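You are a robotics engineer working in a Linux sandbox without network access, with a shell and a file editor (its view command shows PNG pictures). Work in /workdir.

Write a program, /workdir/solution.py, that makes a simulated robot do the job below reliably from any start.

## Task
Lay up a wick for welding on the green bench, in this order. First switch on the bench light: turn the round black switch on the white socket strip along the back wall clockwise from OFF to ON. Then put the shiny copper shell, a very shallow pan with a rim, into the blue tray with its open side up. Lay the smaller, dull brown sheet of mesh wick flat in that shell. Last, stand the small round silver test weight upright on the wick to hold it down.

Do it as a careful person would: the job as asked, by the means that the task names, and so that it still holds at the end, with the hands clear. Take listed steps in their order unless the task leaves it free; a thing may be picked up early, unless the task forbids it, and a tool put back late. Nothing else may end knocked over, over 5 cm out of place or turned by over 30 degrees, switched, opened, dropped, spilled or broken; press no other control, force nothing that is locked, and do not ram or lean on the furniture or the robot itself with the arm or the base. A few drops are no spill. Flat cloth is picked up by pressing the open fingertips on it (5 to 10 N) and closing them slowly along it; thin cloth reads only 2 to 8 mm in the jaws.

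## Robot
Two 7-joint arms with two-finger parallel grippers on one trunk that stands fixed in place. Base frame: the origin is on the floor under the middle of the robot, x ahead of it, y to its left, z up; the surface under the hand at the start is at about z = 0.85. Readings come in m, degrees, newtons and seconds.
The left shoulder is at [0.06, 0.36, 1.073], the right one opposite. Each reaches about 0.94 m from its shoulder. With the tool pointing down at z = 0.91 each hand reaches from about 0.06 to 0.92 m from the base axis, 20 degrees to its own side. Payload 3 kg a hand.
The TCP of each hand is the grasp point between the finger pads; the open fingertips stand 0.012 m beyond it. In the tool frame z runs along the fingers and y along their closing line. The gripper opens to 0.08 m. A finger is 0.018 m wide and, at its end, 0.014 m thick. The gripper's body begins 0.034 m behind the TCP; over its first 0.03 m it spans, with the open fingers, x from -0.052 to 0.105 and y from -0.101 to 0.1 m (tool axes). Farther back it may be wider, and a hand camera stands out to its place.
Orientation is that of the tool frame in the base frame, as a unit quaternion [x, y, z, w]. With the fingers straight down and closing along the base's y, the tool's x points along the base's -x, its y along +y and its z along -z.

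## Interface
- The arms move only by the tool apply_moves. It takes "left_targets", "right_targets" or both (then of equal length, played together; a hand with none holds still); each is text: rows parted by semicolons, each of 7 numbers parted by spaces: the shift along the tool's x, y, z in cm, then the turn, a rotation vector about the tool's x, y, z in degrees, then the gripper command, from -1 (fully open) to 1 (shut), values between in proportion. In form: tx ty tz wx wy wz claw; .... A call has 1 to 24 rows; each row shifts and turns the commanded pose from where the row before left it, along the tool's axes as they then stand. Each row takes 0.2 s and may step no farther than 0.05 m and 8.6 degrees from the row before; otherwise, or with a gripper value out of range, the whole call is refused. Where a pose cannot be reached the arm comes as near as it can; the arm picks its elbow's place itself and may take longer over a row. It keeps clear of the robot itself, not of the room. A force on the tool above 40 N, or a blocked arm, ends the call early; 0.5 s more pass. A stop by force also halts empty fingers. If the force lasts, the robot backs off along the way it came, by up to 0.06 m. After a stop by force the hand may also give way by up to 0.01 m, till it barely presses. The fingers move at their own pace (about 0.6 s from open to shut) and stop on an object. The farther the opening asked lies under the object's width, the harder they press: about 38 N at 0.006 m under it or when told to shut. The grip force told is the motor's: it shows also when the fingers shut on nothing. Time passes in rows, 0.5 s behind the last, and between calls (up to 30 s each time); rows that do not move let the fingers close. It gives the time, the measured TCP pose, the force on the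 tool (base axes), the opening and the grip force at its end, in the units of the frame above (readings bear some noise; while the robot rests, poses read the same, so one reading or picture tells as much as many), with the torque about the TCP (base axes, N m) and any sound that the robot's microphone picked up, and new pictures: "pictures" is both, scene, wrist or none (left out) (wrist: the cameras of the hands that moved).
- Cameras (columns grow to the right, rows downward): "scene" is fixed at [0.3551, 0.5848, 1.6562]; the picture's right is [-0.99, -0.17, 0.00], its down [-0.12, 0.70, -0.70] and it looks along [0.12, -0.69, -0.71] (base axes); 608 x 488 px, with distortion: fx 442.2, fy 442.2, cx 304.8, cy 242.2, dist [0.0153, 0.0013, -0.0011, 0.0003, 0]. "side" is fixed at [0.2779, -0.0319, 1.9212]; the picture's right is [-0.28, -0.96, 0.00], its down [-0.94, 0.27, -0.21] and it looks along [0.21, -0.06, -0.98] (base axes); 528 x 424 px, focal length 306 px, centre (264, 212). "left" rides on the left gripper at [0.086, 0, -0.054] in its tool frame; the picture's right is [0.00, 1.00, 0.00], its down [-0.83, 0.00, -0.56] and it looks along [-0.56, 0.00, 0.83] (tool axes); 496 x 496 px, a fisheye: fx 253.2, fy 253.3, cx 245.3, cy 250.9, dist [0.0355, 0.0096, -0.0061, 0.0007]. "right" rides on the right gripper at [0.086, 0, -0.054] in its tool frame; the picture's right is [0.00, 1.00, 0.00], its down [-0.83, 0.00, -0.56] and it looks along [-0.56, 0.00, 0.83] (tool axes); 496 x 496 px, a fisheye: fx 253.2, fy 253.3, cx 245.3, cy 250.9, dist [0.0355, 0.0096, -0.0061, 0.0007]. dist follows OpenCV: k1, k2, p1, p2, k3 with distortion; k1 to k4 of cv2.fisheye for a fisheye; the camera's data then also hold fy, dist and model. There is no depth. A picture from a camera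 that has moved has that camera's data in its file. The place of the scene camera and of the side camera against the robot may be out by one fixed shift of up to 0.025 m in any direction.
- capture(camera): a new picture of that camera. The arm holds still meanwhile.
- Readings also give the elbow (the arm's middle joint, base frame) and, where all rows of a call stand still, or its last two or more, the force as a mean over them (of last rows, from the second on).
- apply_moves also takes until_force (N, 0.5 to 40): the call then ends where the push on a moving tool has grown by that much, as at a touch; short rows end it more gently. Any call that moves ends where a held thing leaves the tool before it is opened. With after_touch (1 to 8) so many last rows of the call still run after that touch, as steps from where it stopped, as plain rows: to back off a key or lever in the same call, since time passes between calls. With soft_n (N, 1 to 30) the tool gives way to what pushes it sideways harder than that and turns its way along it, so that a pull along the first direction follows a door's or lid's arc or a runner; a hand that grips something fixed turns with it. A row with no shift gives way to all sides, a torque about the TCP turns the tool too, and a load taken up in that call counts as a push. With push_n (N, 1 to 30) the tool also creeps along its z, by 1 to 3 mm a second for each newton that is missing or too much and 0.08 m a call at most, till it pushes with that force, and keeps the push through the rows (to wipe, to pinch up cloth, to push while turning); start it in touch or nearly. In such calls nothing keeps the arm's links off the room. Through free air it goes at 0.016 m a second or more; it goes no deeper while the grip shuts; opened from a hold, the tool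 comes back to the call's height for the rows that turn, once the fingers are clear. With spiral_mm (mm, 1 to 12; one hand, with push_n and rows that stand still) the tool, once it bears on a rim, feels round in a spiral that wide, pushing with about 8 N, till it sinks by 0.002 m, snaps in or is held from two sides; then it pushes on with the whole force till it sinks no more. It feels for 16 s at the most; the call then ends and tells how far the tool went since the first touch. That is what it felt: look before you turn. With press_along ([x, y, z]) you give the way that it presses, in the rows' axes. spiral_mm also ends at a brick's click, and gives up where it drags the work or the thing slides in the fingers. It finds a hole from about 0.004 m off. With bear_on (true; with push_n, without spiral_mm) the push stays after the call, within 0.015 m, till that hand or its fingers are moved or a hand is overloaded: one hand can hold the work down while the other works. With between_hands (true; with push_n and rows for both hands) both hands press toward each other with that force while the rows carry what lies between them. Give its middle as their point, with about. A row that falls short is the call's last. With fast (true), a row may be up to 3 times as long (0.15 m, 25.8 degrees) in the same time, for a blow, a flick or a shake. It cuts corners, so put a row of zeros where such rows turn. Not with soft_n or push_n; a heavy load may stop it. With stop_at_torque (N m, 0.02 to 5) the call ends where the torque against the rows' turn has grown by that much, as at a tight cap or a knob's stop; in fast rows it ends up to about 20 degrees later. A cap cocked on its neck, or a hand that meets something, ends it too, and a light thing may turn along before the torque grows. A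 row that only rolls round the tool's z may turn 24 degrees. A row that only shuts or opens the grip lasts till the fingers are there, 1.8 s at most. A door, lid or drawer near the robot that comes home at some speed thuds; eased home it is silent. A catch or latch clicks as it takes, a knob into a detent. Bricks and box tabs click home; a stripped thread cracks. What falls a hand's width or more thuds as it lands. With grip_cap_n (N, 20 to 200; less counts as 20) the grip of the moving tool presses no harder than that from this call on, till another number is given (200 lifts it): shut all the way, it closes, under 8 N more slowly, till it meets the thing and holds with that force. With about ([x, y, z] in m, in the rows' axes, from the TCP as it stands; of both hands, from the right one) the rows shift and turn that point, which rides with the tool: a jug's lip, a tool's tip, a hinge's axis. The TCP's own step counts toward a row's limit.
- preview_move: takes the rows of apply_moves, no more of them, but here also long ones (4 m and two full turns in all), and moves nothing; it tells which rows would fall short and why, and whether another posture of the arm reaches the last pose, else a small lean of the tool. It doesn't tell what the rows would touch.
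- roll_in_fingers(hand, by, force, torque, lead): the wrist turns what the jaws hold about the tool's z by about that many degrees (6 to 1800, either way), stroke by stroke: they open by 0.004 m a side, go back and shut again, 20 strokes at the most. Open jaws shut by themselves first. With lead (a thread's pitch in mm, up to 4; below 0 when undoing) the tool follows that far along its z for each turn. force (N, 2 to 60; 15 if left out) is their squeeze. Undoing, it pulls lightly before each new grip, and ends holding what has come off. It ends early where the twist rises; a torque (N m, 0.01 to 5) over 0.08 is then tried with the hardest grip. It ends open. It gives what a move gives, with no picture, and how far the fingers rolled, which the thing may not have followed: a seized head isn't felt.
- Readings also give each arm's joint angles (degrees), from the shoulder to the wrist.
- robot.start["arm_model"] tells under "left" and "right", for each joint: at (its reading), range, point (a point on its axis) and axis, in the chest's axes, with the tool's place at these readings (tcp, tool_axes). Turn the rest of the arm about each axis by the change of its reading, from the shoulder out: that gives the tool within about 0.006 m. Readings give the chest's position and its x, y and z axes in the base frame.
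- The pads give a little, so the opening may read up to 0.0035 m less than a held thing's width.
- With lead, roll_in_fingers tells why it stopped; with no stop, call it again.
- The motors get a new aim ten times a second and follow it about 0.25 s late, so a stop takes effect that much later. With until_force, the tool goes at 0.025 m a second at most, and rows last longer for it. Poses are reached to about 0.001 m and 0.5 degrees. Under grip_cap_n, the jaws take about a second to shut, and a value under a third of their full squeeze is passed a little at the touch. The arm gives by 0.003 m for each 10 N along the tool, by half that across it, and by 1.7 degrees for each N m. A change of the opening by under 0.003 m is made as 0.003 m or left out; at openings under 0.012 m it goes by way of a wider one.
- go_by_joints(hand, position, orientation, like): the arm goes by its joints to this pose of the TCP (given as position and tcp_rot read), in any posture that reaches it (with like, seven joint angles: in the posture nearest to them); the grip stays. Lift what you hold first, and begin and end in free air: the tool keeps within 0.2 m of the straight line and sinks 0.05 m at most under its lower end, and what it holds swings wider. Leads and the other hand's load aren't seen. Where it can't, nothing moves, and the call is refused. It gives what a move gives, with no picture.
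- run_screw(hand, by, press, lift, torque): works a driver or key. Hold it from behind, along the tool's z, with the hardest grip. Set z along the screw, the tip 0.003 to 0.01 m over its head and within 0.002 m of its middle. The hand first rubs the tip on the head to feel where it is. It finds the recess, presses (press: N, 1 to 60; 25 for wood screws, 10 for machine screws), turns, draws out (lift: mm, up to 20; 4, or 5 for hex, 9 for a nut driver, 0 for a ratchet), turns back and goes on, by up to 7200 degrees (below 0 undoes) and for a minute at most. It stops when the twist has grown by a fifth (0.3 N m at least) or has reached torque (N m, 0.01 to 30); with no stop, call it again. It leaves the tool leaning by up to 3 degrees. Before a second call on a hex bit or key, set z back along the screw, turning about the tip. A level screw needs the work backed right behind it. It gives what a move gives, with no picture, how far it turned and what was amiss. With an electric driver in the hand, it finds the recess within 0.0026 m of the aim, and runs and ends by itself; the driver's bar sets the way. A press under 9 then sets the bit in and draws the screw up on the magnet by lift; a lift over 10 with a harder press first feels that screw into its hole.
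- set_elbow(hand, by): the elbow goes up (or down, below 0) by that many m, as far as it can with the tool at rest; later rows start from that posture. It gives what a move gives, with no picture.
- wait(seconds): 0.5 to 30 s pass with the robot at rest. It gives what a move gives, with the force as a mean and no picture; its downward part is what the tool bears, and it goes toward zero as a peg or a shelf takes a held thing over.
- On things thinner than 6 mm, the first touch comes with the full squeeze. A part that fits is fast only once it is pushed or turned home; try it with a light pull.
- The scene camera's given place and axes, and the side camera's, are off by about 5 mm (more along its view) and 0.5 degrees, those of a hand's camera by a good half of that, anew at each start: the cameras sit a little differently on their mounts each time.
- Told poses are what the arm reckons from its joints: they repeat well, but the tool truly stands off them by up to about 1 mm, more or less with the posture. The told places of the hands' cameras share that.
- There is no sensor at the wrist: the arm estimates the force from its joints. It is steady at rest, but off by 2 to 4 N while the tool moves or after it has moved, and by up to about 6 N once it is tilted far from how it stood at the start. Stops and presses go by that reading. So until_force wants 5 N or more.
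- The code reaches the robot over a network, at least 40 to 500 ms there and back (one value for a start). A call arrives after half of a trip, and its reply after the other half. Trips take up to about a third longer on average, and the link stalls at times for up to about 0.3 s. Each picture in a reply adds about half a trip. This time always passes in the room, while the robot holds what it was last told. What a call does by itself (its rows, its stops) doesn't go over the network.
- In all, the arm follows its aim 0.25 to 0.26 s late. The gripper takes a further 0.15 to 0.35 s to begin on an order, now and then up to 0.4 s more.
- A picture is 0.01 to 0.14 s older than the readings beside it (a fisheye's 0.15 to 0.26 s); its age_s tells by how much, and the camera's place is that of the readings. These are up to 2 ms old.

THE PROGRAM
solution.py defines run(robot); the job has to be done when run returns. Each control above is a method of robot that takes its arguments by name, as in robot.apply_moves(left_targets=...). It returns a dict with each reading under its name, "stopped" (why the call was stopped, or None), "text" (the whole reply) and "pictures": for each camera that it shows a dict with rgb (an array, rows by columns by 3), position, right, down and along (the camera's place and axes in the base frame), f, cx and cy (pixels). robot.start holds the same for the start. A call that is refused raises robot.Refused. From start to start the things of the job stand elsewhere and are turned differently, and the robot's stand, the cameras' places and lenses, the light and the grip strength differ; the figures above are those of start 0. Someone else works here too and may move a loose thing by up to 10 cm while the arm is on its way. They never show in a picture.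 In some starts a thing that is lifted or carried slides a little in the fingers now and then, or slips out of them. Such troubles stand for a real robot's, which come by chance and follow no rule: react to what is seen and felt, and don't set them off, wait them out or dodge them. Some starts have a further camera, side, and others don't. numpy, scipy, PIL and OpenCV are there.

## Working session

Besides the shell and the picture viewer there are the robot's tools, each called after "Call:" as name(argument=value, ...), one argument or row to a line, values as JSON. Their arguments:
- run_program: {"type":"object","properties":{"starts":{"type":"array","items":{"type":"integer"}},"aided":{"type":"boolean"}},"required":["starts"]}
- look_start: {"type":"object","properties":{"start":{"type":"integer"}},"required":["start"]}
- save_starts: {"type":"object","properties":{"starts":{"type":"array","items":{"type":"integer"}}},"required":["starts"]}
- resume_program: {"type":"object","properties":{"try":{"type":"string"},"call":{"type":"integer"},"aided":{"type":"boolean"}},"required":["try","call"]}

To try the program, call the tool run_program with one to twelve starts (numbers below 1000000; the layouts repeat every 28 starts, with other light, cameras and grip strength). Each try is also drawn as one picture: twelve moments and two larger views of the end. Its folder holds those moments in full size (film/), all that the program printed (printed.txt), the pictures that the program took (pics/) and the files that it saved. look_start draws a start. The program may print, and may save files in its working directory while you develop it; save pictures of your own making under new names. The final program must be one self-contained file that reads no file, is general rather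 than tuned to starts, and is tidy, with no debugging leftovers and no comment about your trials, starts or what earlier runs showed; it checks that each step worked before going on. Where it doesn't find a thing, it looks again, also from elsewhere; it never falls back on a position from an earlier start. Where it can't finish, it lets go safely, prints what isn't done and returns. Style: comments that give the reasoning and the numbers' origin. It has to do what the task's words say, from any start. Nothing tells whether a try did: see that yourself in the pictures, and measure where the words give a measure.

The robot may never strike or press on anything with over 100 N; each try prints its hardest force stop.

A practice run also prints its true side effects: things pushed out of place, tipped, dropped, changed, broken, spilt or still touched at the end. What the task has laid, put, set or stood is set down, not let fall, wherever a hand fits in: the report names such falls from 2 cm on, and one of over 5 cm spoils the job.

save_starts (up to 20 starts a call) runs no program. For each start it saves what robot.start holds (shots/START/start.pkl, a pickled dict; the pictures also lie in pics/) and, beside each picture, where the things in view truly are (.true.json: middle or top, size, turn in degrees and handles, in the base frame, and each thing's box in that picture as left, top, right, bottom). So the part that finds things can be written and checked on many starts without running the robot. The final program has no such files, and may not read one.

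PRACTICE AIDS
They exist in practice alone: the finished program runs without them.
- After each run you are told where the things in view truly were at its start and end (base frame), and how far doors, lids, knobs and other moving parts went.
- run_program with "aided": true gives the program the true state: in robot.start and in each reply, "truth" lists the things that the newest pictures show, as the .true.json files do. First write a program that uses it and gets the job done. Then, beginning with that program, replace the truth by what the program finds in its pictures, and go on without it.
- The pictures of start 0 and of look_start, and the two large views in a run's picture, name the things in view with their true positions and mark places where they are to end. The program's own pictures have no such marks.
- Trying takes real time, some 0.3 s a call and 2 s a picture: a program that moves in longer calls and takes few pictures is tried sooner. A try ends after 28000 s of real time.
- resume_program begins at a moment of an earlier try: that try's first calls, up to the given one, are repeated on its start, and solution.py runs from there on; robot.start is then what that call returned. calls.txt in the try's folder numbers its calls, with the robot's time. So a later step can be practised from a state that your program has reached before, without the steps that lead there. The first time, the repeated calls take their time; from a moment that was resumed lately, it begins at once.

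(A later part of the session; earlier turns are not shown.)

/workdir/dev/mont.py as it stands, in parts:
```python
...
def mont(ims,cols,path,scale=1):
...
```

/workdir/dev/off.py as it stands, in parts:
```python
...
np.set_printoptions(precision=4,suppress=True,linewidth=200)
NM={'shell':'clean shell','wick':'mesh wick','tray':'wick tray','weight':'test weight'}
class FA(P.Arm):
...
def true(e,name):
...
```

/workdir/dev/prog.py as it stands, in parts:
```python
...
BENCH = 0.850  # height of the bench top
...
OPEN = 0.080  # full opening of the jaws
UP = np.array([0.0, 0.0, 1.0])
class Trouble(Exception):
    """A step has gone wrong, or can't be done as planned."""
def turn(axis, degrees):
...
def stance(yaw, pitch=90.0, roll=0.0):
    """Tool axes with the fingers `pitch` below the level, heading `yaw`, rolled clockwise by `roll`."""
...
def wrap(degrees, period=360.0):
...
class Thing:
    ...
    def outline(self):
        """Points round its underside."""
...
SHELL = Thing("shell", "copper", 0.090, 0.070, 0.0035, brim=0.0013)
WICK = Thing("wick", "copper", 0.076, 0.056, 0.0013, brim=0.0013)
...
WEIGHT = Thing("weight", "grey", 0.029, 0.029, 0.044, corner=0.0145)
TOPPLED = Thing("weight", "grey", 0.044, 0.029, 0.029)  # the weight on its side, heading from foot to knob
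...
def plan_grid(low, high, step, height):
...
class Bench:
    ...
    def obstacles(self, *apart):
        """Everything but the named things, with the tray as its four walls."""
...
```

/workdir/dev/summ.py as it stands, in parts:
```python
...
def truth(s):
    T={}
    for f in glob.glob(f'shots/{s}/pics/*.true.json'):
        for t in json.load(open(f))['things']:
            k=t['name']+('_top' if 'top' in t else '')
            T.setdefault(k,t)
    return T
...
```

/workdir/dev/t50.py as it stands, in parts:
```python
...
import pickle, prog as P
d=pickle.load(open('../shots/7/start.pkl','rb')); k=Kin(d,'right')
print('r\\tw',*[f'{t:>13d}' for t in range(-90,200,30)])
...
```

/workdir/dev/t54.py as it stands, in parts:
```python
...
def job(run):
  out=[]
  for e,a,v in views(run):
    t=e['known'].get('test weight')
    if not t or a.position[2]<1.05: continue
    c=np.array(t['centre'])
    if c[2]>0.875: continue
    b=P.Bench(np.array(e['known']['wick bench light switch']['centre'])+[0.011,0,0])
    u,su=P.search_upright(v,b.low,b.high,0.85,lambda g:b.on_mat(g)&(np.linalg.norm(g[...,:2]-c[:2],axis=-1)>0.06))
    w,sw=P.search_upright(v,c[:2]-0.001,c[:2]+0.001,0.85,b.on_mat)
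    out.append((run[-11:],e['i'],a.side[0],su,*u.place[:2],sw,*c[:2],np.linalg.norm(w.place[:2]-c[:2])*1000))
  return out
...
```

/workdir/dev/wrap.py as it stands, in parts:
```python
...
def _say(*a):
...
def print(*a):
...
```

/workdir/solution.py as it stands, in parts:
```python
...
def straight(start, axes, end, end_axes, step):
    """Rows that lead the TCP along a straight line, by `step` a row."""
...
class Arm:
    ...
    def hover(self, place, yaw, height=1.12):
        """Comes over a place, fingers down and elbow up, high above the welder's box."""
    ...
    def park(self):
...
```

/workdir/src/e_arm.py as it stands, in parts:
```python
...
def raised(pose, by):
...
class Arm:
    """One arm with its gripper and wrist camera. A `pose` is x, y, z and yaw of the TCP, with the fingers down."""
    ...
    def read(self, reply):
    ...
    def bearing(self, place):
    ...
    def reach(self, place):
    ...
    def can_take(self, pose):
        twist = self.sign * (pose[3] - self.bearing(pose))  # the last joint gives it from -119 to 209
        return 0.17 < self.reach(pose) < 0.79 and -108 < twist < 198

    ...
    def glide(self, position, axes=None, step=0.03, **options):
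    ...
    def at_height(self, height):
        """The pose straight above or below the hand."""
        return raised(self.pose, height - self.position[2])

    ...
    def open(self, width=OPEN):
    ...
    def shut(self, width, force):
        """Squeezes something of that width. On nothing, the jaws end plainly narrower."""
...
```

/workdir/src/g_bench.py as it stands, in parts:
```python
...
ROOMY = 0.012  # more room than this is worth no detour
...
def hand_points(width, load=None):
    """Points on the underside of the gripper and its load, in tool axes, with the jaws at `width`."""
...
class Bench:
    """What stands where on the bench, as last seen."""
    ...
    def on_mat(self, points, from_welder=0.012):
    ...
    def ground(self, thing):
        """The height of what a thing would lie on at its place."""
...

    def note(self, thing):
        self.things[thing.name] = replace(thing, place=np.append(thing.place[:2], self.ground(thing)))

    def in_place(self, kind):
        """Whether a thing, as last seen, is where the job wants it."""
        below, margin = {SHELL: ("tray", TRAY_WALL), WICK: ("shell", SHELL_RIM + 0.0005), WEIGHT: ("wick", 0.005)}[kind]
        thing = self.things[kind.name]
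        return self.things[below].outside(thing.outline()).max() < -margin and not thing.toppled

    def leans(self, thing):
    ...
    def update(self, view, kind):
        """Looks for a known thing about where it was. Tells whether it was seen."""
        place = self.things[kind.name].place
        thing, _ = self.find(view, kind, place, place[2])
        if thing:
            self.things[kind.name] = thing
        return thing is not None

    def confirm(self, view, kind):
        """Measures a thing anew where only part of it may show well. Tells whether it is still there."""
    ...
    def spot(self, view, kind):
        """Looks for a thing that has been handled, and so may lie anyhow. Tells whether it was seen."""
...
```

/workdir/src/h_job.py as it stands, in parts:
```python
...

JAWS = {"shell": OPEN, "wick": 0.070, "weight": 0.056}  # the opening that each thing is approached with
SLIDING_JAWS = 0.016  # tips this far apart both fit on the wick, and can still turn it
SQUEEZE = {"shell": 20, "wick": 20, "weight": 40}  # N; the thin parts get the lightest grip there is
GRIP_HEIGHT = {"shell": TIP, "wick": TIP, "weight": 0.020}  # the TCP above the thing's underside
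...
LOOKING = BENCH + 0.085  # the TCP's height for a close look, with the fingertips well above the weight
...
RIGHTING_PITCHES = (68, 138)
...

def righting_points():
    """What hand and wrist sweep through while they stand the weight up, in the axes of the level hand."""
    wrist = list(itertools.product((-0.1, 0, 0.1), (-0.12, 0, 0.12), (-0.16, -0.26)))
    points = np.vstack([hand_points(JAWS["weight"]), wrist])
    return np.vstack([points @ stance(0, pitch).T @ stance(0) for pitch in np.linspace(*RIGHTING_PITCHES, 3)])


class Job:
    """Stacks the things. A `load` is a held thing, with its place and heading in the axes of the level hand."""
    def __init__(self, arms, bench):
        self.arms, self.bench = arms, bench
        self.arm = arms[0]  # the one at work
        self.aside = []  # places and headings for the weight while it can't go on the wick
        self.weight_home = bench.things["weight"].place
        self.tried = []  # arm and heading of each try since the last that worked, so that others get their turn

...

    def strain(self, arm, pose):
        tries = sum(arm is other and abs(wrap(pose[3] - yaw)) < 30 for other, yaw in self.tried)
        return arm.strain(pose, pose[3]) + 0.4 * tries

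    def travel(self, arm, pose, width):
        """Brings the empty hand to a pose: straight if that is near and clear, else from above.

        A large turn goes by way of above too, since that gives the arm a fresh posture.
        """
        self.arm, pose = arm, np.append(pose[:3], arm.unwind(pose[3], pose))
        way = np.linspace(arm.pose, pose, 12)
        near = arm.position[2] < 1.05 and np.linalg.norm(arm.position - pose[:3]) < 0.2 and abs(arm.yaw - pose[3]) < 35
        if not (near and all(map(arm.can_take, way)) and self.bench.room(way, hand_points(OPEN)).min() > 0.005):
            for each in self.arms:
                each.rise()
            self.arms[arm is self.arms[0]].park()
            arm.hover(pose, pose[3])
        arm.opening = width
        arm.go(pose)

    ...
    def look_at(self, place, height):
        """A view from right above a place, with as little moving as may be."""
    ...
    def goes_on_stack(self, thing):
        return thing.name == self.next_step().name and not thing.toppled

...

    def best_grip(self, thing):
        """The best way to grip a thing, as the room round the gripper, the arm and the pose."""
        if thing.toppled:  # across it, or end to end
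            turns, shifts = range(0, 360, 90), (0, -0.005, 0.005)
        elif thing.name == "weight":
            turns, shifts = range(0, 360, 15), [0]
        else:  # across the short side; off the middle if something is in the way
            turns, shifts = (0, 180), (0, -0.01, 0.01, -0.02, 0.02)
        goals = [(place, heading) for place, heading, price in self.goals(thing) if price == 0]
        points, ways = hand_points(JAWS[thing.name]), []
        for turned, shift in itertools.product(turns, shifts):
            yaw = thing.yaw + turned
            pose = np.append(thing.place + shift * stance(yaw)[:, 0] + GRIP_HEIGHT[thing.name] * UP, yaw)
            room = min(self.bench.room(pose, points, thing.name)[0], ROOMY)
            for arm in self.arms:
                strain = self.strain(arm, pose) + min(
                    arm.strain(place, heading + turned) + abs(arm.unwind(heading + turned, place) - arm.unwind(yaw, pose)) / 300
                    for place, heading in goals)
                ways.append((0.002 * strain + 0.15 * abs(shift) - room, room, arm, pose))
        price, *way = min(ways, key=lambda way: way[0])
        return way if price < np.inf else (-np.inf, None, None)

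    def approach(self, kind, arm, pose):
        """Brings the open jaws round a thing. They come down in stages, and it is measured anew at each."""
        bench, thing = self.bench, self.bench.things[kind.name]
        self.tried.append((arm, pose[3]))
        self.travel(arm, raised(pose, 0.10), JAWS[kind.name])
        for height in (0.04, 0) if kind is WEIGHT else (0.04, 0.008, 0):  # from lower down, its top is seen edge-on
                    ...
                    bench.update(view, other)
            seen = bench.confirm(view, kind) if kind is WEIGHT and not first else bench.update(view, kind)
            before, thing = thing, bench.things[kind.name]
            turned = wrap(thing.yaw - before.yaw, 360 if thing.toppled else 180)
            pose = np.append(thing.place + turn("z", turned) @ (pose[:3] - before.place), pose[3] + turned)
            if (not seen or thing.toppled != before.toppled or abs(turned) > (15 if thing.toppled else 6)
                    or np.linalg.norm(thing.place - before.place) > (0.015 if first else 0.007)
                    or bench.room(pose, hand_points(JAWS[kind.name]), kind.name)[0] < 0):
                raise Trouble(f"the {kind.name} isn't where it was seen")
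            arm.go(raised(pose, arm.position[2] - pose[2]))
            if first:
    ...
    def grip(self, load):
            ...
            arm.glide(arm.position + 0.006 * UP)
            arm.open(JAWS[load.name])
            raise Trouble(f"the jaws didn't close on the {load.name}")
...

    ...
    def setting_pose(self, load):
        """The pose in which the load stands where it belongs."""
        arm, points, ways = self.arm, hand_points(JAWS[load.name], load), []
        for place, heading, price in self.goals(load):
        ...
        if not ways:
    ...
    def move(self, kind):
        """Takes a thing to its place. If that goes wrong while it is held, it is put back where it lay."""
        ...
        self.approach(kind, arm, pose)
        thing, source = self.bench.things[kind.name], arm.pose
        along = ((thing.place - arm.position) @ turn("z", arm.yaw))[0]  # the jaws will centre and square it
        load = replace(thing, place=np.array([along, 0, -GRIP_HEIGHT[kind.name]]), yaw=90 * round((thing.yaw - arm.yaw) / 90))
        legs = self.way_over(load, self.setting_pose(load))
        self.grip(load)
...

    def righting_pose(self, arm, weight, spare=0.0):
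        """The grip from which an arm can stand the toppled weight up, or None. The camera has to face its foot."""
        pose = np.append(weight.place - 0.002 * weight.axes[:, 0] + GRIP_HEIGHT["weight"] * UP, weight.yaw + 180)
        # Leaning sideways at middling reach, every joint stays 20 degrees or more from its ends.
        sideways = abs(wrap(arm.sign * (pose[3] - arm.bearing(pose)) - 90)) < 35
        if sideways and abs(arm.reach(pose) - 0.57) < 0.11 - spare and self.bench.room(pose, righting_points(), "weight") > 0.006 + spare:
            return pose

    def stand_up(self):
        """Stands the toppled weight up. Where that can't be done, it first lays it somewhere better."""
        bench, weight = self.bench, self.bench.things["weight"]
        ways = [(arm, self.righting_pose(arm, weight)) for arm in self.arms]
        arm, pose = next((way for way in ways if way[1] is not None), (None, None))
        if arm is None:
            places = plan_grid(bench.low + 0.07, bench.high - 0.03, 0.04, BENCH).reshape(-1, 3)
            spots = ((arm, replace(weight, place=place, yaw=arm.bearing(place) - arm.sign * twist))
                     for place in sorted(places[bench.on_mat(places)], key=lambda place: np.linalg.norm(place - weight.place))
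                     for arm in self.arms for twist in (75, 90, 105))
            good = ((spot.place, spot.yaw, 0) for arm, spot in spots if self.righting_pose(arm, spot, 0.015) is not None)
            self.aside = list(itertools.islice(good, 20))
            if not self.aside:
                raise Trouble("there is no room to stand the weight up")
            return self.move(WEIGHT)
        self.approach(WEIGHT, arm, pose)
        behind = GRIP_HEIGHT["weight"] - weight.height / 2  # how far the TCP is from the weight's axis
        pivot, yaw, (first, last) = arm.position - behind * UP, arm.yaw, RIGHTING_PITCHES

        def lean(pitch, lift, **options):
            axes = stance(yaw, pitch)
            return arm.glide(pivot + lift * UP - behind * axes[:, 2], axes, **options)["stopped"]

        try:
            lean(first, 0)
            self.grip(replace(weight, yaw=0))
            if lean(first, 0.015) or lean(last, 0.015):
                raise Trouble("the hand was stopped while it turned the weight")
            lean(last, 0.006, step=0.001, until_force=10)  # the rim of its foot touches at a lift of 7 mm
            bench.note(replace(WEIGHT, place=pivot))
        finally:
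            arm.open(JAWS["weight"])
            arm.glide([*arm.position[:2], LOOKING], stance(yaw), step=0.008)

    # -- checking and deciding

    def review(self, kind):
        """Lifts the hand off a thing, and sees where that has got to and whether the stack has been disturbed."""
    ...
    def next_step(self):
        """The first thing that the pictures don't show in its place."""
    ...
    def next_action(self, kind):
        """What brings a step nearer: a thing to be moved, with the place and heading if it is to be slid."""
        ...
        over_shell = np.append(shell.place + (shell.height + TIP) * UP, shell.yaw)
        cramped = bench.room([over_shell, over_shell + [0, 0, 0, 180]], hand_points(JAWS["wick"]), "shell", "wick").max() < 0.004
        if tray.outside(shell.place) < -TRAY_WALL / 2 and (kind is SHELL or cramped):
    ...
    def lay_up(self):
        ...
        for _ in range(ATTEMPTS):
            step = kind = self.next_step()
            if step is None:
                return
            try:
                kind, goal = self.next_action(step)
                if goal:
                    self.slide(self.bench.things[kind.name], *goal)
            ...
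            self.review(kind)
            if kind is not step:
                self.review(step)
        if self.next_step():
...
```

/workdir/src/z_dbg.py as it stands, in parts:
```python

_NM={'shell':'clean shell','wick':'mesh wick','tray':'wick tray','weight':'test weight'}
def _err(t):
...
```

```bash
cd /workdir && cat > dev/sub.py <<'E'
def sub(path,pairs):
    s=open('/workdir/'+path).read()
    for a,b in pairs:
        assert s.count(a)==1,(path,a,s.count(a))
        s=s.replace(a,b)
    open('/workdir/'+path,'w').write(s)
E
python - <<'E'
import sys; sys.path.insert(0,'dev')
from sub import sub
sub('src/e_arm.py',[('< 0.79 and','< 0.75 and')])
sub('src/g_bench.py',[
('''    def note(self, thing):
        self.things[thing.name] = replace(thing, place=np.append(thing.place[:2], self.ground(thing)))
''','''    def note(self, thing):
        """Takes down a thing's new pose. The shell takes the wick along, once that lies in it."""
        shell, wick = self.things.get("shell"), self.things.get("wick")
        laden = thing.name == "shell" and shell and wick and self.in_place(WICK)
        self.things[thing.name] = replace(thing, place=np.append(thing.place[:2], self.ground(thing)))
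        if laden:
            turned = wrap(thing.yaw - shell.yaw, 180)
            self.note(replace(wick, place=thing.place + turn("z", turned) @ (wick.place - shell.place), yaw=wick.yaw + turned))
'''),
('''        if thing:
            self.things[kind.name] = thing
''','''        if thing:
            self.note(thing)
'''),
('''straight above
            self.things[kind.name] = thing''','''straight above
            self.note(thing)'''),
])
sub('src/h_job.py',[
('''JAWS = {"shell": OPEN, "wick": 0.070, "weight": 0.056}  # the opening that each thing is approached with
''',''),
('''def righting_points():''','''def jaws(span):
    """The opening that a thing this wide is approached with: 7 mm of play on each side, twice the cameras' error."""
    return min(span + 0.014, OPEN)


def righting_points():'''),
('np.vstack([hand_points(JAWS["weight"]), wrist])','np.vstack([hand_points(jaws(TOPPLED.width)), wrist])'),
('''        self.arm = arms[0]  # the one at work
''','''        self.arm, self.step = arms[0], SHELL  # the arm at work, and the thing whose turn it is
'''),
('thing.name == self.next_step().name and','thing.name == self.step.name and'),
('''        points, ways = hand_points(JAWS[thing.name]), []
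        for turned, shift in itertools.product(turns, shifts):
            yaw = thing.yaw + turned
            pose = np.append(thing.place + shift * stance(yaw)[:, 0] + GRIP_HEIGHT[thing.name] * UP, yaw)
            room = min(self.bench.room(pose, points, thing.name)[0], ROOMY)
''','''        ways = []
        for turned, shift in itertools.product(turns, shifts):
            yaw = thing.yaw + turned
            pose = np.append(thing.place + shift * stance(yaw)[:, 0] + GRIP_HEIGHT[thing.name] * UP, yaw)
            room = min(self.room_to_grip(thing, pose), ROOMY)
'''),
('''    def best_grip(self, thing):''','''    def room_to_grip(self, thing, pose):
        """The room that the gripper has round a thing, both open and shut."""
        span = as_held(thing, pose).span
        return self.bench.room(pose, np.vstack([hand_points(span), hand_points(jaws(span))]), thing.name)[0]

    def best_grip(self, thing):'''),
('''def righting_points():''','''def as_held(thing, pose):
    """A thing as the load of a hand in this pose. The jaws will centre and square it."""
    along = (thing.place - pose[:3]) @ turn("z", pose[3])[:, 0]
    return replace(thing, place=np.array([along, 0, -GRIP_HEIGHT[thing.name]]), yaw=90 * round((thing.yaw - pose[3]) / 90))


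def righting_points():'''),
('raised(pose, 0.10), JAWS[kind.name])','raised(pose, 0.10), jaws(as_held(thing, pose).span))'),
('''            seen = bench.confirm(view, kind) if kind is WEIGHT and not first else bench.update(view, kind)
            before, thing = thing, bench.things[kind.name]
            turned = wrap(thing.yaw - before.yaw, 360 if thing.toppled else 180)
''','''            seen = bench.confirm(view, kind) if kind is WEIGHT and (thing.toppled or not first) else bench.update(view, kind)
            before, thing = thing, bench.things[kind.name]
            turned = wrap(thing.yaw - before.yaw, 180)
'''),
('''            if (not seen or thing.toppled != before.toppled or abs(turned) > (15 if thing.toppled else 6)
                    or np.linalg.norm(thing.place - before.place) > (0.015 if first else 0.007)
                    or bench.room(pose, hand_points(JAWS[kind.name]), kind.name)[0] < 0):
''','''            if (not seen or thing.toppled != before.toppled or abs(turned) > 6 or self.room_to_grip(thing, pose) < 0
                    or np.linalg.norm(thing.place - before.place) > (0.015 if first else 0.007)):
'''),
('arm.open(JAWS[load.name])','arm.open(jaws(load.span))'),
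('hand_points(JAWS[load.name], load)','hand_points(jaws(load.span), load)'),
('''        thing, source = self.bench.things[kind.name], arm.pose
        along = ((thing.place - arm.position) @ turn("z", arm.yaw))[0]  # the jaws will centre and square it
        load = replace(thing, place=np.array([along, 0, -GRIP_HEIGHT[kind.name]]), yaw=90 * round((thing.yaw - arm.yaw) / 90))
''','''        source, load = arm.pose, as_held(self.bench.things[kind.name], arm.pose)
'''),
('hand_points(JAWS["wick"]), "shell"','hand_points(jaws(WICK.width)), "shell"'),
('''            step = kind = self.next_step()
            if step is None:
                return
            try:
                kind, goal = self.next_action(step)
''','''            self.step = kind = self.next_step()
            if kind is None:
                return
            try:
                kind, goal = self.next_action(kind)
'''),
('''            if kind is not step:
                self.review(step)''','''            if kind is not self.step:
                self.review(self.step)'''),
])
s=open('src/h_job.py').read()
i=s.index('    def righting_pose'); j=s.index('    # -- checking and deciding')
s=s[:i]+'''    def righting_pose(self, arm, weight, spare=0.0):
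        """The grip from which an arm can stand the toppled weight up, or None. The camera has to be over its knob."""
        pose = np.append(weight.place - 0.002 * weight.axes[:, 0] + GRIP_HEIGHT["weight"] * UP, weight.yaw + 180)
        # Leaning sideways at middling reach, every joint stays 20 degrees or more from its ends.
        sideways = abs(wrap(arm.sign * (pose[3] - arm.bearing(pose)) - 90)) < 40 and abs(arm.reach(pose) - 0.57) < 0.11 - spare
        off_trunk = (weight.place - 0.2 * weight.axes[:, 0])[0] > 0.2 + spare  # that is where the wrist leans to
        if sideways and off_trunk and self.bench.room(pose, righting_points(), "weight")[0] > 0.006 + spare:
            return pose
        return None

    def lay_aside(self, weight):
        """Lays the toppled weight a hand's width away, or as near to that as it can be stood up."""
        places = plan_grid(self.bench.low + 0.07, self.bench.high - 0.03, 0.03, BENCH).reshape(-1, 3)
        places = sorted(places[self.bench.on_mat(places)], key=lambda place: abs(np.linalg.norm(place - weight.place) - 0.1))
        spots = ((arm, replace(weight, place=place, yaw=arm.bearing(place) + 180 + arm.sign * twist))
                 for place in places for arm in self.arms for twist in (65, 90, 115))
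        good = ((spot.place, spot.yaw, 0) for arm, spot in spots if self.righting_pose(arm, spot, 0.015) is not None)
        self.aside = list(itertools.islice(good, 20))
        if not self.aside:
            raise Trouble("there is no room to stand the weight up")
        self.move(WEIGHT)

    def stand_up(self):
        """Stands the toppled weight up. Where that can't be done or has failed, it first lays it somewhere better."""
        self.bench.update(self.look_at(self.bench.things["weight"].place, LOOKING), WEIGHT)
        weight = self.bench.things["weight"]
        if not weight.toppled:
            return
        ways = [(arm, self.righting_pose(arm, weight)) for arm in self.arms]
        ways = [(arm, pose) for arm, pose in ways if pose is not None and self.tries(arm, pose) < 2]
        if not ways:
            return self.lay_aside(weight)
        self.approach(WEIGHT, *ways[0])
        arm, behind = self.arm, GRIP_HEIGHT["weight"] - weight.height / 2  # how far the TCP is from the weight's axis
        pivot, yaw, (first, last) = arm.position - behind * UP, arm.yaw, RIGHTING_PITCHES

        def lean(pitch, lift, **options):
            axes = stance(yaw, pitch)
            arm.glide(pivot + lift * UP - behind * axes[:, 2], axes, **options)
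            if np.linalg.norm(arm.axes[:, 2] - axes[:, 2]) > np.radians(4):
                raise Trouble("the hand couldn't lean far enough")

        try:
            lean(first, 0)
            self.grip(replace(weight, yaw=0))
            lean(first, 0.015)
            lean(last, 0.015)
            lean(last, 0.006, step=0.001, until_force=10)  # the rim of its foot touches at a lift of 7 mm
            self.bench.note(replace(WEIGHT, place=pivot))
        finally:
            arm.open(jaws(weight.width))
            arm.glide([*arm.position[:2], LOOKING], stance(yaw), step=0.008)

'''+s[j:]
open('src/h_job.py','w').write(s)
sub('src/h_job.py',[('''    def strain(self, arm, pose):
        tries = sum(arm is other and abs(wrap(pose[3] - yaw)) < 30 for other, yaw in self.tried)
        return arm.strain(pose, pose[3]) + 0.4 * tries
''','''    def tries(self, arm, pose):
        return sum(arm is other and abs(wrap(pose[3] - yaw)) < 30 for other, yaw in self.tried)

    def strain(self, arm, pose):
        return arm.strain(pose, pose[3]) + 0.4 * self.tries(arm, pose)
''')])
E
grep -n JAWS src/*.py | grep -v SLIDING; sh dev/build.sh "src/z_dbg.py dev/x_topple.py"
cd dev; cat > t56.py <<'E'
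from off import *
import glob,json,pickle,time
class R:
    Refused=Exception
for n in range(28):
    d=sorted([p for p in glob.glob('../shots/*') if int(p.split('/')[-1])%28==n])[0]
    st=pickle.load(open(d+'/start.pkl','rb')); r=R(); r.start=st
    T={}
    for f in glob.glob(d+'/pics/*.true.json'):
        x=json.load(open(f)); x=x if isinstance(x,list) else x.get('things',x)
        T.update({t['name']:t for t in x if 'centre' in t})
    b=P.Bench(np.array(T['wick bench light switch']['centre'])+[0.011,0,0])
    tr=T['wick tray']; c=np.array(tr['centre'])
    for k in(P.TRAY,P.SHELL,P.WICK,P.WEIGHT): b.note(P.replace(k,place=c,yaw=tr['yaw']))
    j=P.Job([P.Arm(r,'left'),P.Arm(r,'right')],b); j.move=lambda k:None
    t0=time.time()
    try: j.lay_aside(P.replace(P.TOPPLED,place=c)); print(n,len(j.aside),j.aside[0][0][:2].round(2),round(time.time()-t0,1),end=' | ')
    except P.Trouble: print(n,'NONE',end=' | ')
E
python t56.py
```

```text
0 20 [0.62 0.17] 0.7 | 1 20 [0.53 0.2 ] 0.7 | 2 7 [0.68 0.31] 0.7 | Traceback (most recent call last):
  File "/workdir/dev/t56.py", line 13, in <module>
    tr=T['wick tray']; c=np.array(tr['centre'])
       ~^^^^^^^^^^^^^
KeyError: 'wick tray'
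```

```bash
cd /workdir/dev; cat ds.py | head -20; cat > t56.py <<'E'
from off import *
import glob,json,pickle,time
class R:
    Refused=Exception
st=pickle.load(open('../shots/0/start.pkl','rb')); r=R(); r.start=st
LAY={}
for f in glob.glob('../runs/*/log.pkl'):
    n=int(f.split('start')[1].split('/')[0])%28
    if n in LAY: continue
    for e in pickle.load(open(f,'rb')):
        if all(k in e.get('known',{}) for k in('wick tray','wick bench light switch','clean shell','mesh wick','test weight')): LAY[n]=e['known']; break
pickle.dump(LAY,open('lay.pkl','wb')); print(len(LAY))
ims=[]
for n,T in sorted(LAY.items()):
    b=P.Bench(np.array(T['wick bench light switch']['centre'])+[0.011,0,0])
    tr=T['wick tray']; c=np.array(tr['centre'])
    for k in(P.TRAY,P.SHELL,P.WICK,P.WEIGHT): b.note(P.replace(k,place=c,yaw=tr['yaw']))
    j=P.Job([P.Arm(r,'left'),P.Arm(r,'right')],b)
    im=np.full((200,320,3),255,np.uint8); px=lambda p:(int(120-p[1]*300),int(260-p[0]*300))
    for t in b.obstacles():
        for p in t.outline(): cv2.circle(im,px(p),1,(0,0,0),-1)
    places=P.plan_grid(b.low+0.07,b.high-0.03,0.03,0.85).reshape(-1,3); k=0
    for p in places[b.on_mat(places)]:
        for a in j.arms:
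            for tw in (65,90,115):
                s=P.replace(P.TOPPLED,place=p,yaw=a.bearing(p)+180+a.sign*tw)
                if j.righting_pose(a,s,0.015) is not None: cv2.line(im,px(p),px(p+0.02*s.axes[:,0]),(255,0,0) if a.sign>0 else (0,0,255),1); k+=1
    cv2.putText(im,f'{n}: {k}',(3,14),0,0.5,(0,0,0),1); ims.append(im)
mont(ims,6,'m.png',1)
E
python t56.py
```

```text
from off import *
import pickle
D=pickle.load(open('/workdir/dev/ds.pkl','rb'))
for d in D:
    v=d['v']; v.maps={k:m.astype(np.float32) for k,m in v.maps.items()}; v.rgb=v.rgb.astype(np.float32); v.red=v.red.astype(np.float32)
def crop(d,step=0.0003,hx=0.06,hy=0.05,img=None):
    x,y=np.meshgrid(np.arange(-hx,hx,step),np.arange(-hy,hy,step)); s=d['s']
    g=s.place+np.stack([x,-y,0*x+0.0048],-1)@s.axes.T
    return np.nan_to_num(d['v'].sample(d['v'].rgb if img is None else img,g))
23
```

View /workdir/dev/m.png

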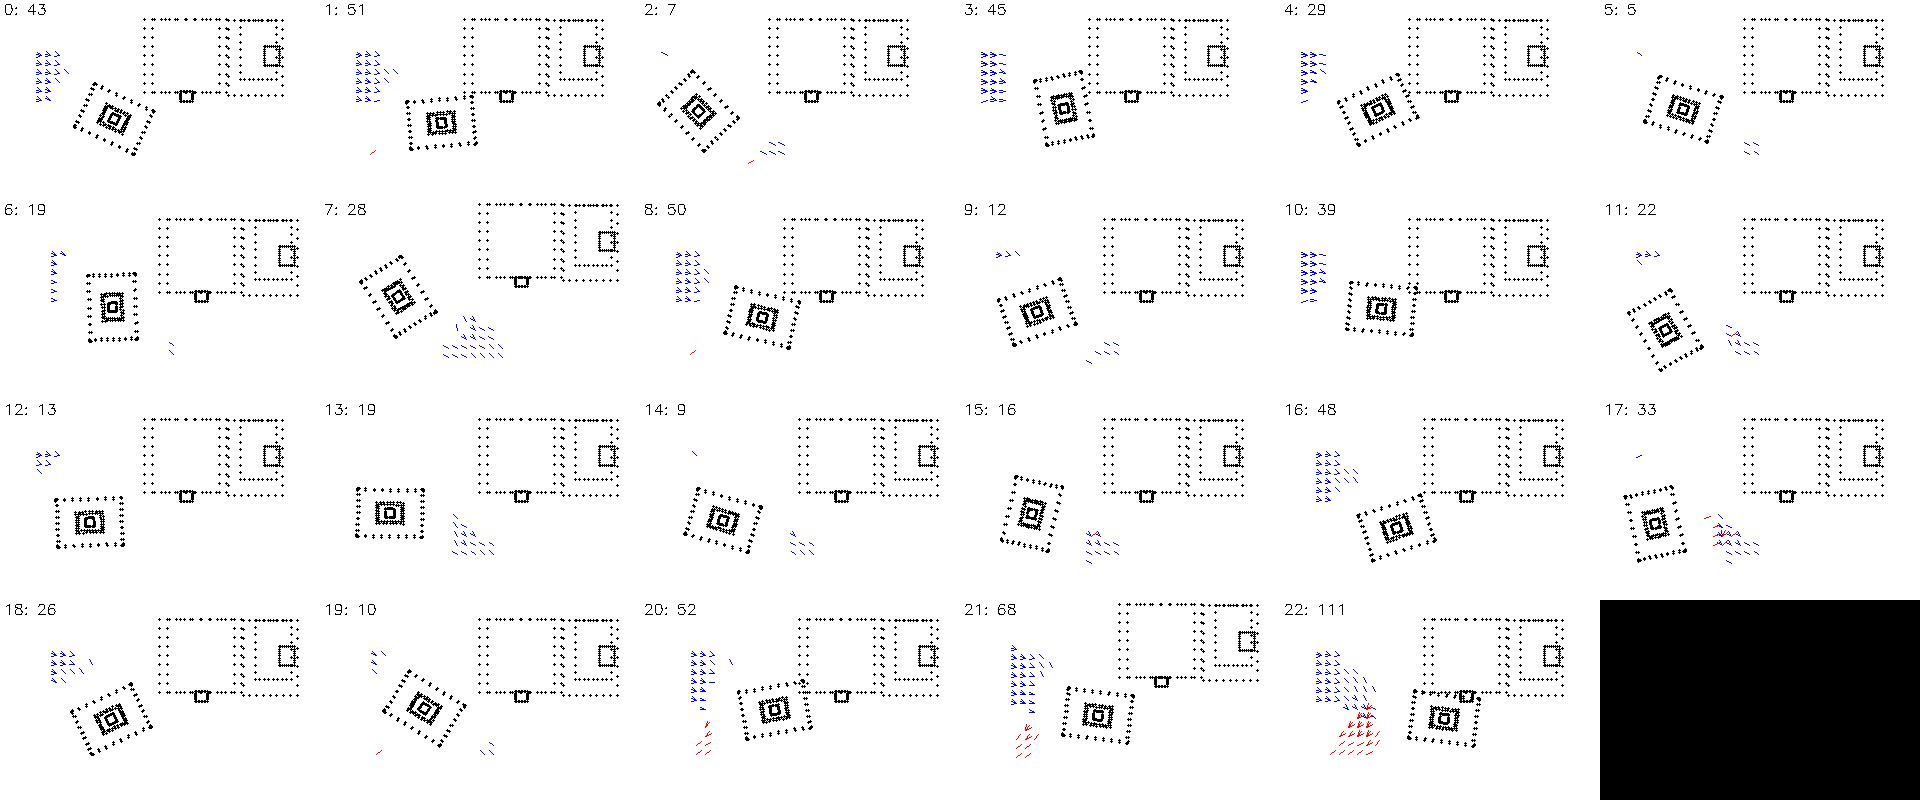

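```bash
cd /workdir; cat > dev/x_lean.py <<'E'
def run(robot):
    global _VERB
    _VERB=False
    arms=[Arm(robot,'left'),Arm(robot,'right')]
    arms[1].park(); arm=arms[0]; first=True
    for r,b in ((0.42,-20),(0.42,-55),(0.48,-15),(0.48,-45),(0.48,-62),(0.55,-15),(0.55,-45),(0.55,-66),(0.62,-15),(0.62,-55),(0.68,-10),(0.68,-62)):
        p=arm.shoulder+r*turn('z',b)[:,0]; p[2]=0.875; out=[]
        for tw in range(-75,160,15):
            yaw=b-tw
            try: arm.hover(p,yaw)
            except Trouble: out.append('H'); continue
            rows=straight(arm.position,arm.axes,p,stance(yaw),0.1)+straight(p,stance(yaw),p,stance(yaw,68),0.1)+straight(p,stance(yaw,68),p,stance(yaw,138),0.1)
            lines=[" ".join(f"{v:.4f}" for v in (*np.multiply(q[:3],100),*q[3:],-1)) for q in rows]
            rep=robot._r.preview_move(left_targets='; '.join(lines))
            ok='short' not in rep['text'] or 'no row' in rep['text'].lower()
            if first: _print(rep['text'][:300]); first=False
            _say(r,b,tw,rep['text'][:200].replace('\n',' '))
E
cat src/[a-y]_*.py dev/x_lean.py dev/wrap.py > solution.py
```

```text
(no output)
```

Call:
run_program(
  starts=[7],
  aided=true,
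)

```text
start 7: the program ran to its end; ended at 367 s after 385 calls; force stops 0; side effects: none; picture: runs/025_start7/film.png
truly, at the start (base frame, m): wick bench light switch middle [0.979, -0.07, 1.05], turned to 0.0 degrees (shut 0.0, open 90.0); clean shell middle [0.337, -0.393, 0.852], turned -81.0 degrees; wick tray top [0.544, 0.139, 0.854], turned -148.0 degrees; mesh wick middle [0.432, -0.089, 0.851], turned 0.0 degrees; test weight middle [0.507, -0.038, 0.872], turned -17.0 degrees; spot welder power switch middle [0.598, -0.27, 0.91], turned to 0.0 degrees (shut 0.0, open 90.0); spot welder ram middle [0.685, -0.5, 1.049], slid to -0.0 (shut 0.0, open 0.04); spot welder lever middle [0.723, -0.551, 1.172], turned to -0.0 degrees (shut 0.0, open 75.0); wick tray middle [0.544, 0.139, 0.864], turned -148.0 degrees; mesh roll middle [0.81, 0.07, 1.6], turned -91.0 degrees
truly, at the end (base frame, m): wick bench light switch middle [0.979, -0.07, 1.05], turned to 0.0 degrees (shut 0.0, open 90.0); clean shell middle [0.337, -0.393, 0.852], turned -81.0 degrees; wick tray top [0.544, 0.139, 0.854], turned -148.0 degrees; mesh wick middle [0.432, -0.089, 0.851], turned 0.0 degrees; test weight middle [0.507, -0.038, 0.872], turned -17.0 degrees; spot welder power switch middle [0.598, -0.27, 0.91], turned to 0.0 degrees (shut 0.0, open 90.0); spot welder ram middle [0.685, -0.5, 1.049], slid to -0.0 (shut 0.0, open 0.04); spot welder lever middle [0.723, -0.551, 1.172], turned to -0.0 degrees (shut 0.0, open 75.0); hand brush middle [0.34, -0.861, 0.889], turned 90.0 degrees
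truly, parts that move: wick bench light switch turns from 0 (shut) to 90 (open) degrees: 0 at the start, 0 to 0 on the way, 0 at the end; spot welder power switch turns from 0 (shut) to 90 (open) degrees: 0 at the start, 0 to 0 on the way, 0 at the end; spot welder ram slides from 0 (shut) to 40 (open) mm: -0 at the start, -0 to -0 on the way, -0 at the end; spot welder lever turns from 0 (shut) to 75 (open) degrees: -0 at the start, -0 to -0 on the way, -0 at the end
every row is in reach
```

```bash
cd /workdir; python - <<'E'
import collections,re
D=collections.defaultdict(dict); ex=set()
for l in open('runs/025_start7/trace.txt'):
    r,b,tw,t=l.split(' ',3); D[r,b][int(tw)]='.' if 'every row' in t else 'x'
    if 'every row' not in t: ex.add(re.sub(r'[\d.]+','#',t)[:130])
print(' '*10,*[f'{t:4d}' for t in range(-75,160,15)])
for k,v in D.items(): print(f'{k[0]:5}{k[1]:5}',*[f'{v.get(t,"H"):>4}' for t in range(-75,160,15)])
print(*list(ex)[:4],sep='\n')
E
```

```text
            -75  -60  -45  -30  -15    0   15   30   45   60   75   90  105  120  135  150
0.42 -20      .    .    .    .    .    .    .    .    .    .    .    .    .    .    .    .
0.42 -55      .    .    .    .    .    .    .    .    .    .    .    .    .    .    .    .
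0.48 -15      .    .    .    .    .    .    .    .    .    .    .    .    .    .    .    .
0.48 -45      .    .    .    .    .    .    .    .    .    .    .    .    .    .    .    .
0.48 -62      .    .    .    .    .    .    .    .    .    .    .    .    .    .    .    .
0.55 -15      .    .    .    .    .    .    .    .    .    .    .    .    .    .    .    .
0.55 -45      .    .    .    .    .    .    .    .    .    .    .    .    .    .    .    .
0.55 -66      .    .    .    .    .    .    .    x    x    x    x    x    .    .    .    .
0.62 -15      .    .    .    .    .    .    .    .    .    .    .    .    .    .    .    .
0.62 -55      .    .    .    .    .    .    .    .    .    .    .    .    .    .    .    .
0.68 -10      .    .    .    x    x    x    x    x    .    .    .    .    .    .    .    .
0.68 -62      .    .    .    x    x    x    x    x    .    .    x    .    .    .    .    .
left hand would fall short: row # (row #: the arm is stretched; short by # m and # degrees; no clear posture reaches the last pose
left hand would fall short: row # (row #: the arm would meet the other arm; short by # m and # degrees; no clear posture reaches t
left hand would fall short: row #, # (row #: the arm is stretched; short by # m and # degrees; no clear posture reaches the last p
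left hand would fall short: row #, # (row #: the arm would meet the other arm; short by # m and # degrees; no clear posture reache
```

```bash
cd /workdir; python - <<'E'
import sys; sys.path.insert(0,'dev')
from sub import sub
s=open('src/h_job.py').read()
i=s.index("        # Leaning sideways at middling"); j=s.index("    def lay_aside")
s=s[:i]+'''        # The arm can lean the hand any way at middling reach, except back to itself or toward the other shoulder.
        wrist = weight.place - 0.2 * weight.axes[:, 0]
        able = (abs(wrap(arm.sign * (pose[3] - arm.bearing(pose)) - 30)) < 100 and abs(arm.reach(pose) - 0.525) < 0.105 - spare
                and min(wrist[0] - 0.15, self.other(arm).reach(wrist) - 0.26) > spare)
        return pose if able and self.bench.room(pose, righting_points(), "weight")[0] > 0.006 + spare else None

'''+s[j:]
open('src/h_job.py','w').write(s)
sub('src/h_job.py',[('for twist in (65, 90, 115))','for twist in (-45, 0, 60, 105))'),
('self.arms[arm is self.arms[0]].park()','self.other(arm).park()'),
('''    def tries(self''','''    def other(self, arm):
        return self.arms[arm is self.arms[0]]

    def tries(self''')])
E
sh dev/build.sh "src/z_dbg.py dev/x_topple.py"; cd dev; sed -i 's/(65,90,115)/(-45,0,60,105)/; s/ims.append(im)/print(n,k,end=" | ")/; /^mont/d' t56.py; python t56.py
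```

```text
23
0 50 | 1 61 | 2 39 | 3 64 | 4 46 | 5 22 | 6 25 | 7 43 | 8 71 | 9 30 | 10 64 | 11 14 | 12 16 | 13 30 | 14 5 | 15 28 | 16 57 | 17 42 | 18 16 | 19 18 | 20 69 | 21 68 | 22 167 | 
```

Call:
run_program(
  starts=[8,14,19,23],
  aided=true,
)

```text
start 8: the program ran to its end; ended at 547 s after 340 calls; force stops 0; side effects: none; picture: runs/026_start8/film.png
truly, at the start (base frame, m): wick bench light switch middle [0.929, -0.02, 1.05], turned to 0.0 degrees (shut 0.0, open 90.0); clean shell middle [0.394, -0.194, 0.852], turned -79.0 degrees; wick tray top [0.475, -0.008, 0.854], turned -103.0 degrees; mesh wick middle [0.317, 0.062, 0.851], turned 161.0 degrees; test weight middle [0.263, -0.019, 0.872], turned -31.0 degrees; spot welder ram middle [0.635, -0.45, 1.049], slid to -0.0 (shut 0.0, open 0.04); spot welder power switch middle [0.548, -0.22, 0.91], turned to 0.0 degrees (shut 0.0, open 90.0); spot welder lever middle [0.674, -0.501, 1.172], turned to -0.0 degrees (shut 0.0, open 75.0); mesh roll middle [0.759, 0.12, 1.6], turned -91.0 degrees; wick tray middle [0.475, -0.008, 0.864], turned -103.0 degrees; mesh roll middle [0.76, 0.016, 1.6], turned -90.0 degrees
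truly, at the end (base frame, m): wick bench light switch middle [0.929, -0.02, 1.05], turned to 90.0 degrees (shut 0.0, open 90.0); clean shell middle [0.468, 0.026, 0.856], turned -13.0 degrees; wick tray top [0.472, -0.007, 0.854], turned -103.0 degrees; mesh wick middle [0.468, 0.025, 0.858], turned 165.0 degrees; test weight middle [0.468, 0.026, 0.881], turned -113.0 degrees; wick tray middle [0.472, -0.007, 0.864], turned -103.0 degrees; spot welder power switch middle [0.548, -0.22, 0.91], turned to 0.0 degrees (shut 0.0, open 90.0); contact thermometer middle [0.375, 0.764, 0.862], turned 70.0 degrees
truly, parts that move: wick bench light switch turns from 0 (shut) to 90 (open) degrees: 0 at the start, 0 to 90 on the way, 90 at the end; spot welder ram slides from 0 (shut) to 40 (open) mm: -0 at the start, -0 to -0 on the way, -0 at the end; spot welder power switch turns from 0 (shut) to 90 (open) degrees: 0 at the start, 0 to 0 on the way, 0 at the end; spot welder lever turns from 0 (shut) to 75 (open) degrees: -0 at the start, -0 to -0 on the way, -0 at the end; wick bench shells drawer slides from 0 (shut) to 384 (open) mm: 0 at the start, 0 to 0 on the way, 0 at the end; wick bench powder drawer slides from 0 (shut) to 384 (open) mm: 0 at the start, 0 to 0 on the way, 0 at the end
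With the wick: the wick isn't under the fingertips
DROP in [-31.  27.  28.] tilt 7 yaw -111 call 99
With the weight: dropped
With the weight: the weight slipped out of the fingers
DROP in [ 77. -15.  26.] tilt 0 yaw -101 call 134
With the weight: dropped
DROP in [-57.  41.  19.] tilt 90 yaw -95 call 155
With the weight: dropped
With the weight: the weight isn't where it was seen
DROP in [12.  3. 31.] tilt 0 yaw -62 call 244
With the weight: dropped
DROP out [-26.   6.  19.] tilt 90 yaw 155 call 265
With the weight: dropped
With the weight: the weight isn't where it was seen
With the weight: the weight slipped out of the fingers
END wick [ 0.2 -1.   2. ] yaw -2 tilt 0 | weight [-0.2  1.  23. ] tilt 0 | shell [-31. -11.  -8.] 0
Done: the light switched on, the shell in the tray, the wick in the shell, the weight upright on the wick

start 14: the program ran to its end; ended at 644 s after 333 calls; force stops 0; side effects: none; picture: runs/026_start14/film.png
truly, at the start (base frame, m): wick bench light switch middle [0.929, -0.07, 1.05], turned to 0.0 degrees (shut 0.0, open 90.0); clean shell middle [0.463, -0.381, 0.852], turned 10.0 degrees; wick tray top [0.465, 0.123, 0.854], turned -106.0 degrees; mesh wick middle [0.285, -0.134, 0.851], turned 90.0 degrees; test weight middle [0.434, -0.07, 0.872], turned 177.0 degrees; spot welder ram middle [0.635, -0.5, 1.049], slid to -0.0 (shut 0.0, open 0.04); spot welder lever middle [0.673, -0.551, 1.172], turned to -0.0 degrees (shut 0.0, open 75.0); spot welder power switch middle [0.548, -0.27, 0.91], turned to 0.0 degrees (shut 0.0, open 90.0); mesh roll middle [0.76, 0.07, 1.6], turned -91.0 degrees; wick tray middle [0.465, 0.123, 0.864], turned -106.0 degrees; mesh roll middle [0.76, -0.034, 1.6],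 turned -90.0 degrees
truly, at the end (base frame, m): wick bench light switch middle [0.929, -0.07, 1.05], turned to 90.0 degrees (shut 0.0, open 90.0); clean shell middle [0.459, 0.126, 0.856], turned -14.0 degrees; wick tray top [0.462, 0.129, 0.854], turned -106.0 degrees; mesh wick middle [0.463, 0.128, 0.858], turned 156.0 degrees; test weight middle [0.459, 0.127, 0.881], turned -176.0 degrees; wick tray middle [0.462, 0.129, 0.864], turned -106.0 degrees; spot welder lever middle [0.673, -0.551, 1.172], turned to -0.0 degrees (shut 0.0, open 75.0); spot welder ram middle [0.635, -0.5, 1.049], slid to -0.0 (shut 0.0, open 0.04); spot welder power switch middle [0.548, -0.27, 0.91], turned to 0.0 degrees (shut 0.0, open 90.0); hand brush middle [0.29, -0.861, 0.889], turned 90.0 degrees
truly, parts that move: wick bench light switch turns from 0 (shut) to 90 (open) degrees: 0 at the start, 0 to 90 on the way, 90 at the end; spot welder ram slides from 0 (shut) to 40 (open) mm: -0 at the start, -0 to -0 on the way, -0 at the end; spot welder lever turns from 0 (shut) to 75 (open) degrees: -0 at the start, -0 to -0 on the way, -0 at the end; spot welder power switch turns from 0 (shut) to 90 (open) degrees: 0 at the start, 0 to 0 on the way, 0 at the end
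With the shell: the shell slipped out of the fingers
With the wick: the wick slipped out of the fingers
With the wick: the jaws didn't close on the wick
DROP in [ 25. -53.  19.] tilt 90 yaw 101 call 168
With the weight: dropped
With the weight: the weight isn't where it was seen
DROP out [ 9. 65. 19.] tilt 90 yaw 96 call 225
With the weight: dropped
With the weight: the weight slipped out of the fingers
END wick [3.4 2.9 2. ] yaw -10 tilt 0 | weight [-3.6 -1.9 23. ] tilt 0 | shell [ 4. -2. -8.] 0
Done: the light switched on, the shell in the tray, the wick in the shell, the weight upright on the wick

start 19: the program ran to its end; ended at 496 s after 312 calls; force stops 0; side effects: none; picture: runs/026_start19/film.png
truly, at the start (base frame, m): wick bench light switch middle [0.929, -0.07, 1.05], turned to 0.0 degrees (shut 0.0, open 90.0); clean shell middle [0.439, -0.323, 0.852], turned 14.0 degrees; wick tray top [0.505, 0.052, 0.854], turned -122.0 degrees; mesh wick middle [0.321, 0.04, 0.851], turned 14.0 degrees; test weight middle [0.298, 0.17, 0.872], turned -73.0 degrees; spot welder ram middle [0.635, -0.5, 1.049], slid to -0.0 (shut 0.0, open 0.04); spot welder lever middle [0.673, -0.551, 1.172], turned to -0.0 degrees (shut 0.0, open 75.0); spot welder power switch middle [0.548, -0.27, 0.91], turned to 0.0 degrees (shut 0.0, open 90.0)
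truly, at the end (base frame, m): wick bench light switch middle [0.929, -0.07, 1.05], turned to 90.0 degrees (shut 0.0, open 90.0); clean shell middle [0.5, 0.054, 0.856], turned -30.0 degrees; wick tray top [0.503, 0.045, 0.854], turned -123.0 degrees; mesh wick middle [0.481, 0.062, 0.858], turned -34.0 degrees; test weight middle [0.499, 0.056, 0.881], turned 127.0 degrees; wick tray middle [0.503, 0.045, 0.864], turned -123.0 degrees; contact thermometer middle [0.375, 0.714, 0.862], turned 70.0 degrees; spot welder power switch middle [0.548, -0.27, 0.91], turned to 0.0 degrees (shut 0.0, open 90.0)
truly, parts that move: wick bench light switch turns from 0 (shut) to 90 (open) degrees: 0 at the start, 0 to 90 on the way, 90 at the end; spot welder ram slides from 0 (shut) to 40 (open) mm: -0 at the start, -0 to -0 on the way, -0 at the end; spot welder lever turns from 0 (shut) to 75 (open) degrees: -0 at the start, -0 to -0 on the way, -0 at the end; spot welder power switch turns from 0 (shut) to 90 (open) degrees: 0 at the start, 0 to 0 on the way, 0 at the end; wick bench shells drawer slides from 0 (shut) to 384 (open) mm: 0 at the start, 0 to 0 on the way, 0 at the end
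With the wick: the wick isn't where it was seen
DROP in [-62. -16.  26.] tilt 0 yaw -130 call 106
With the weight: dropped
DROP in [-59. -34.  19.] tilt 90 yaw -93 call 128
With the weight: dropped
DROP in [-70.  32.  26.] tilt 0 yaw -155 call 187
With the weight: dropped
With the weight: the weight slipped out of the fingers
DROP wall [ 16. -51.  28.] tilt 7 yaw -125 call 224
With the weight: dropped
DROP out [ 103. -196.   15.] tilt 90 yaw 171 call 245
With the weight: dropped
With the weight: the weight isn't where it was seen
END wick [-20.5  -2.6   2. ] yaw -4 tilt 0 | weight [18.6  3.8 23. ] tilt 0 | shell [-6. -7. -8.] 0
Done: the light switched on, the shell in the tray, the wick in the shell, the weight upright on the wick

start 23: the program ran to its end; ended at 895 s after 494 calls; force stops 0; side effects: weight tipped; weight on the floor; picture: runs/026_start23/film.png
truly, at the start (base frame, m): wick bench light switch middle [0.929, -0.02, 1.05], turned to 0.0 degrees (shut 0.0, open 90.0); clean shell middle [0.313, -0.322, 0.852], turned -139.0 degrees; wick tray top [0.488, -0.013, 0.854], turned -115.0 degrees; mesh wick middle [0.273, -0.03, 0.851], turned -147.0 degrees; test weight middle [0.335, 0.096, 0.872], turned -141.0 degrees; spot welder lever middle [0.673, -0.501, 1.172], turned to -0.0 degrees (shut 0.0, open 75.0); spot welder ram middle [0.635, -0.45, 1.049], slid to -0.0 (shut 0.0, open 0.04); spot welder power switch middle [0.548, -0.22, 0.91], turned to 0.0 degrees (shut 0.0, open 90.0); powder can middle [0.764, -0.435, 1.574], turned -87.0 degrees
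truly, at the end (base frame, m): wick bench light switch middle [0.929, -0.02, 1.05], turned to 90.0 degrees (shut 0.0, open 90.0); clean shell middle [0.52, 0.011, 0.856], turned -33.0 degrees; wick tray top [0.487, -0.014, 0.854], turned -116.0 degrees; mesh wick middle [0.522, 0.011, 0.858], turned 144.0 degrees; test weight middle [0.242, -0.486, 0.015], turned 161.0 degrees; spot welder ram middle [0.635, -0.45, 1.049], slid to -0.0 (shut 0.0, open 0.04); spot welder power switch middle [0.548, -0.22, 0.91], turned to 0.0 degrees (shut 0.0, open 90.0); spot welder lever middle [0.673, -0.501, 1.172], turned to -0.0 degrees (shut 0.0, open 75.0)
truly, parts that move: wick bench light switch turns from 0 (shut) to 90 (open) degrees: 0 at the start, 0 to 90 on the way, 90 at the end; spot welder lever turns from 0 (shut) to 75 (open) degrees: -0 at the start, -0 to -0 on the way, -0 at the end; spot welder ram slides from 0 (shut) to 40 (open) mm: -0 at the start, -0 to -0 on the way, -0 at the end; spot welder power switch turns from 0 (shut) to 90 (open) degrees: 0 at the start, 0 to 0 on the way, 0 at the end; wick bench shells drawer slides from 0 (shut) to 384 (open) mm: 0 at the start, 0 to 0 on the way, 0 at the end; wick bench powder drawer slides from 0 (shut) to 384 (open) mm: 0 at the start, 0 to 0 on the way, 0 at the end
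With the shell: the shell isn't where it was seen
DROP wall [66. -7. 28.] tilt 8 yaw 177 call 102
With the weight: dropped
DROP out [150.  -9.  22.] tilt 0 yaw 179 call 124
With the weight: dropped
DROP wall [-4. 36. 19.] tilt 90 yaw 127 call 145
With the weight: dropped
With the weight: the weight isn't where it was seen
DROP out [-529.   19. -835.] tilt 90 yaw 97 call 207
With the weight: dropped
With the weight: there is no room to get at the weight
With the weight: the weight isn't where it was seen
With the weight: the weight isn't where it was seen
With the weight: the weight isn't where it was seen
With the weight: the weight isn't where it was seen
With the weight: the weight isn't where it was seen
With the weight: the weight isn't where it was seen
With the weight: the right hand didn't get where it was sent: None
END wick [1.7 1.1 2. ] yaw -3 tilt 0 | weight [  35.9 -569.3 -843. ] tilt 90 | shell [-37.  19.  -8.] 0
Giving up: not found: weight
Not done: the weight upright on the wick
```

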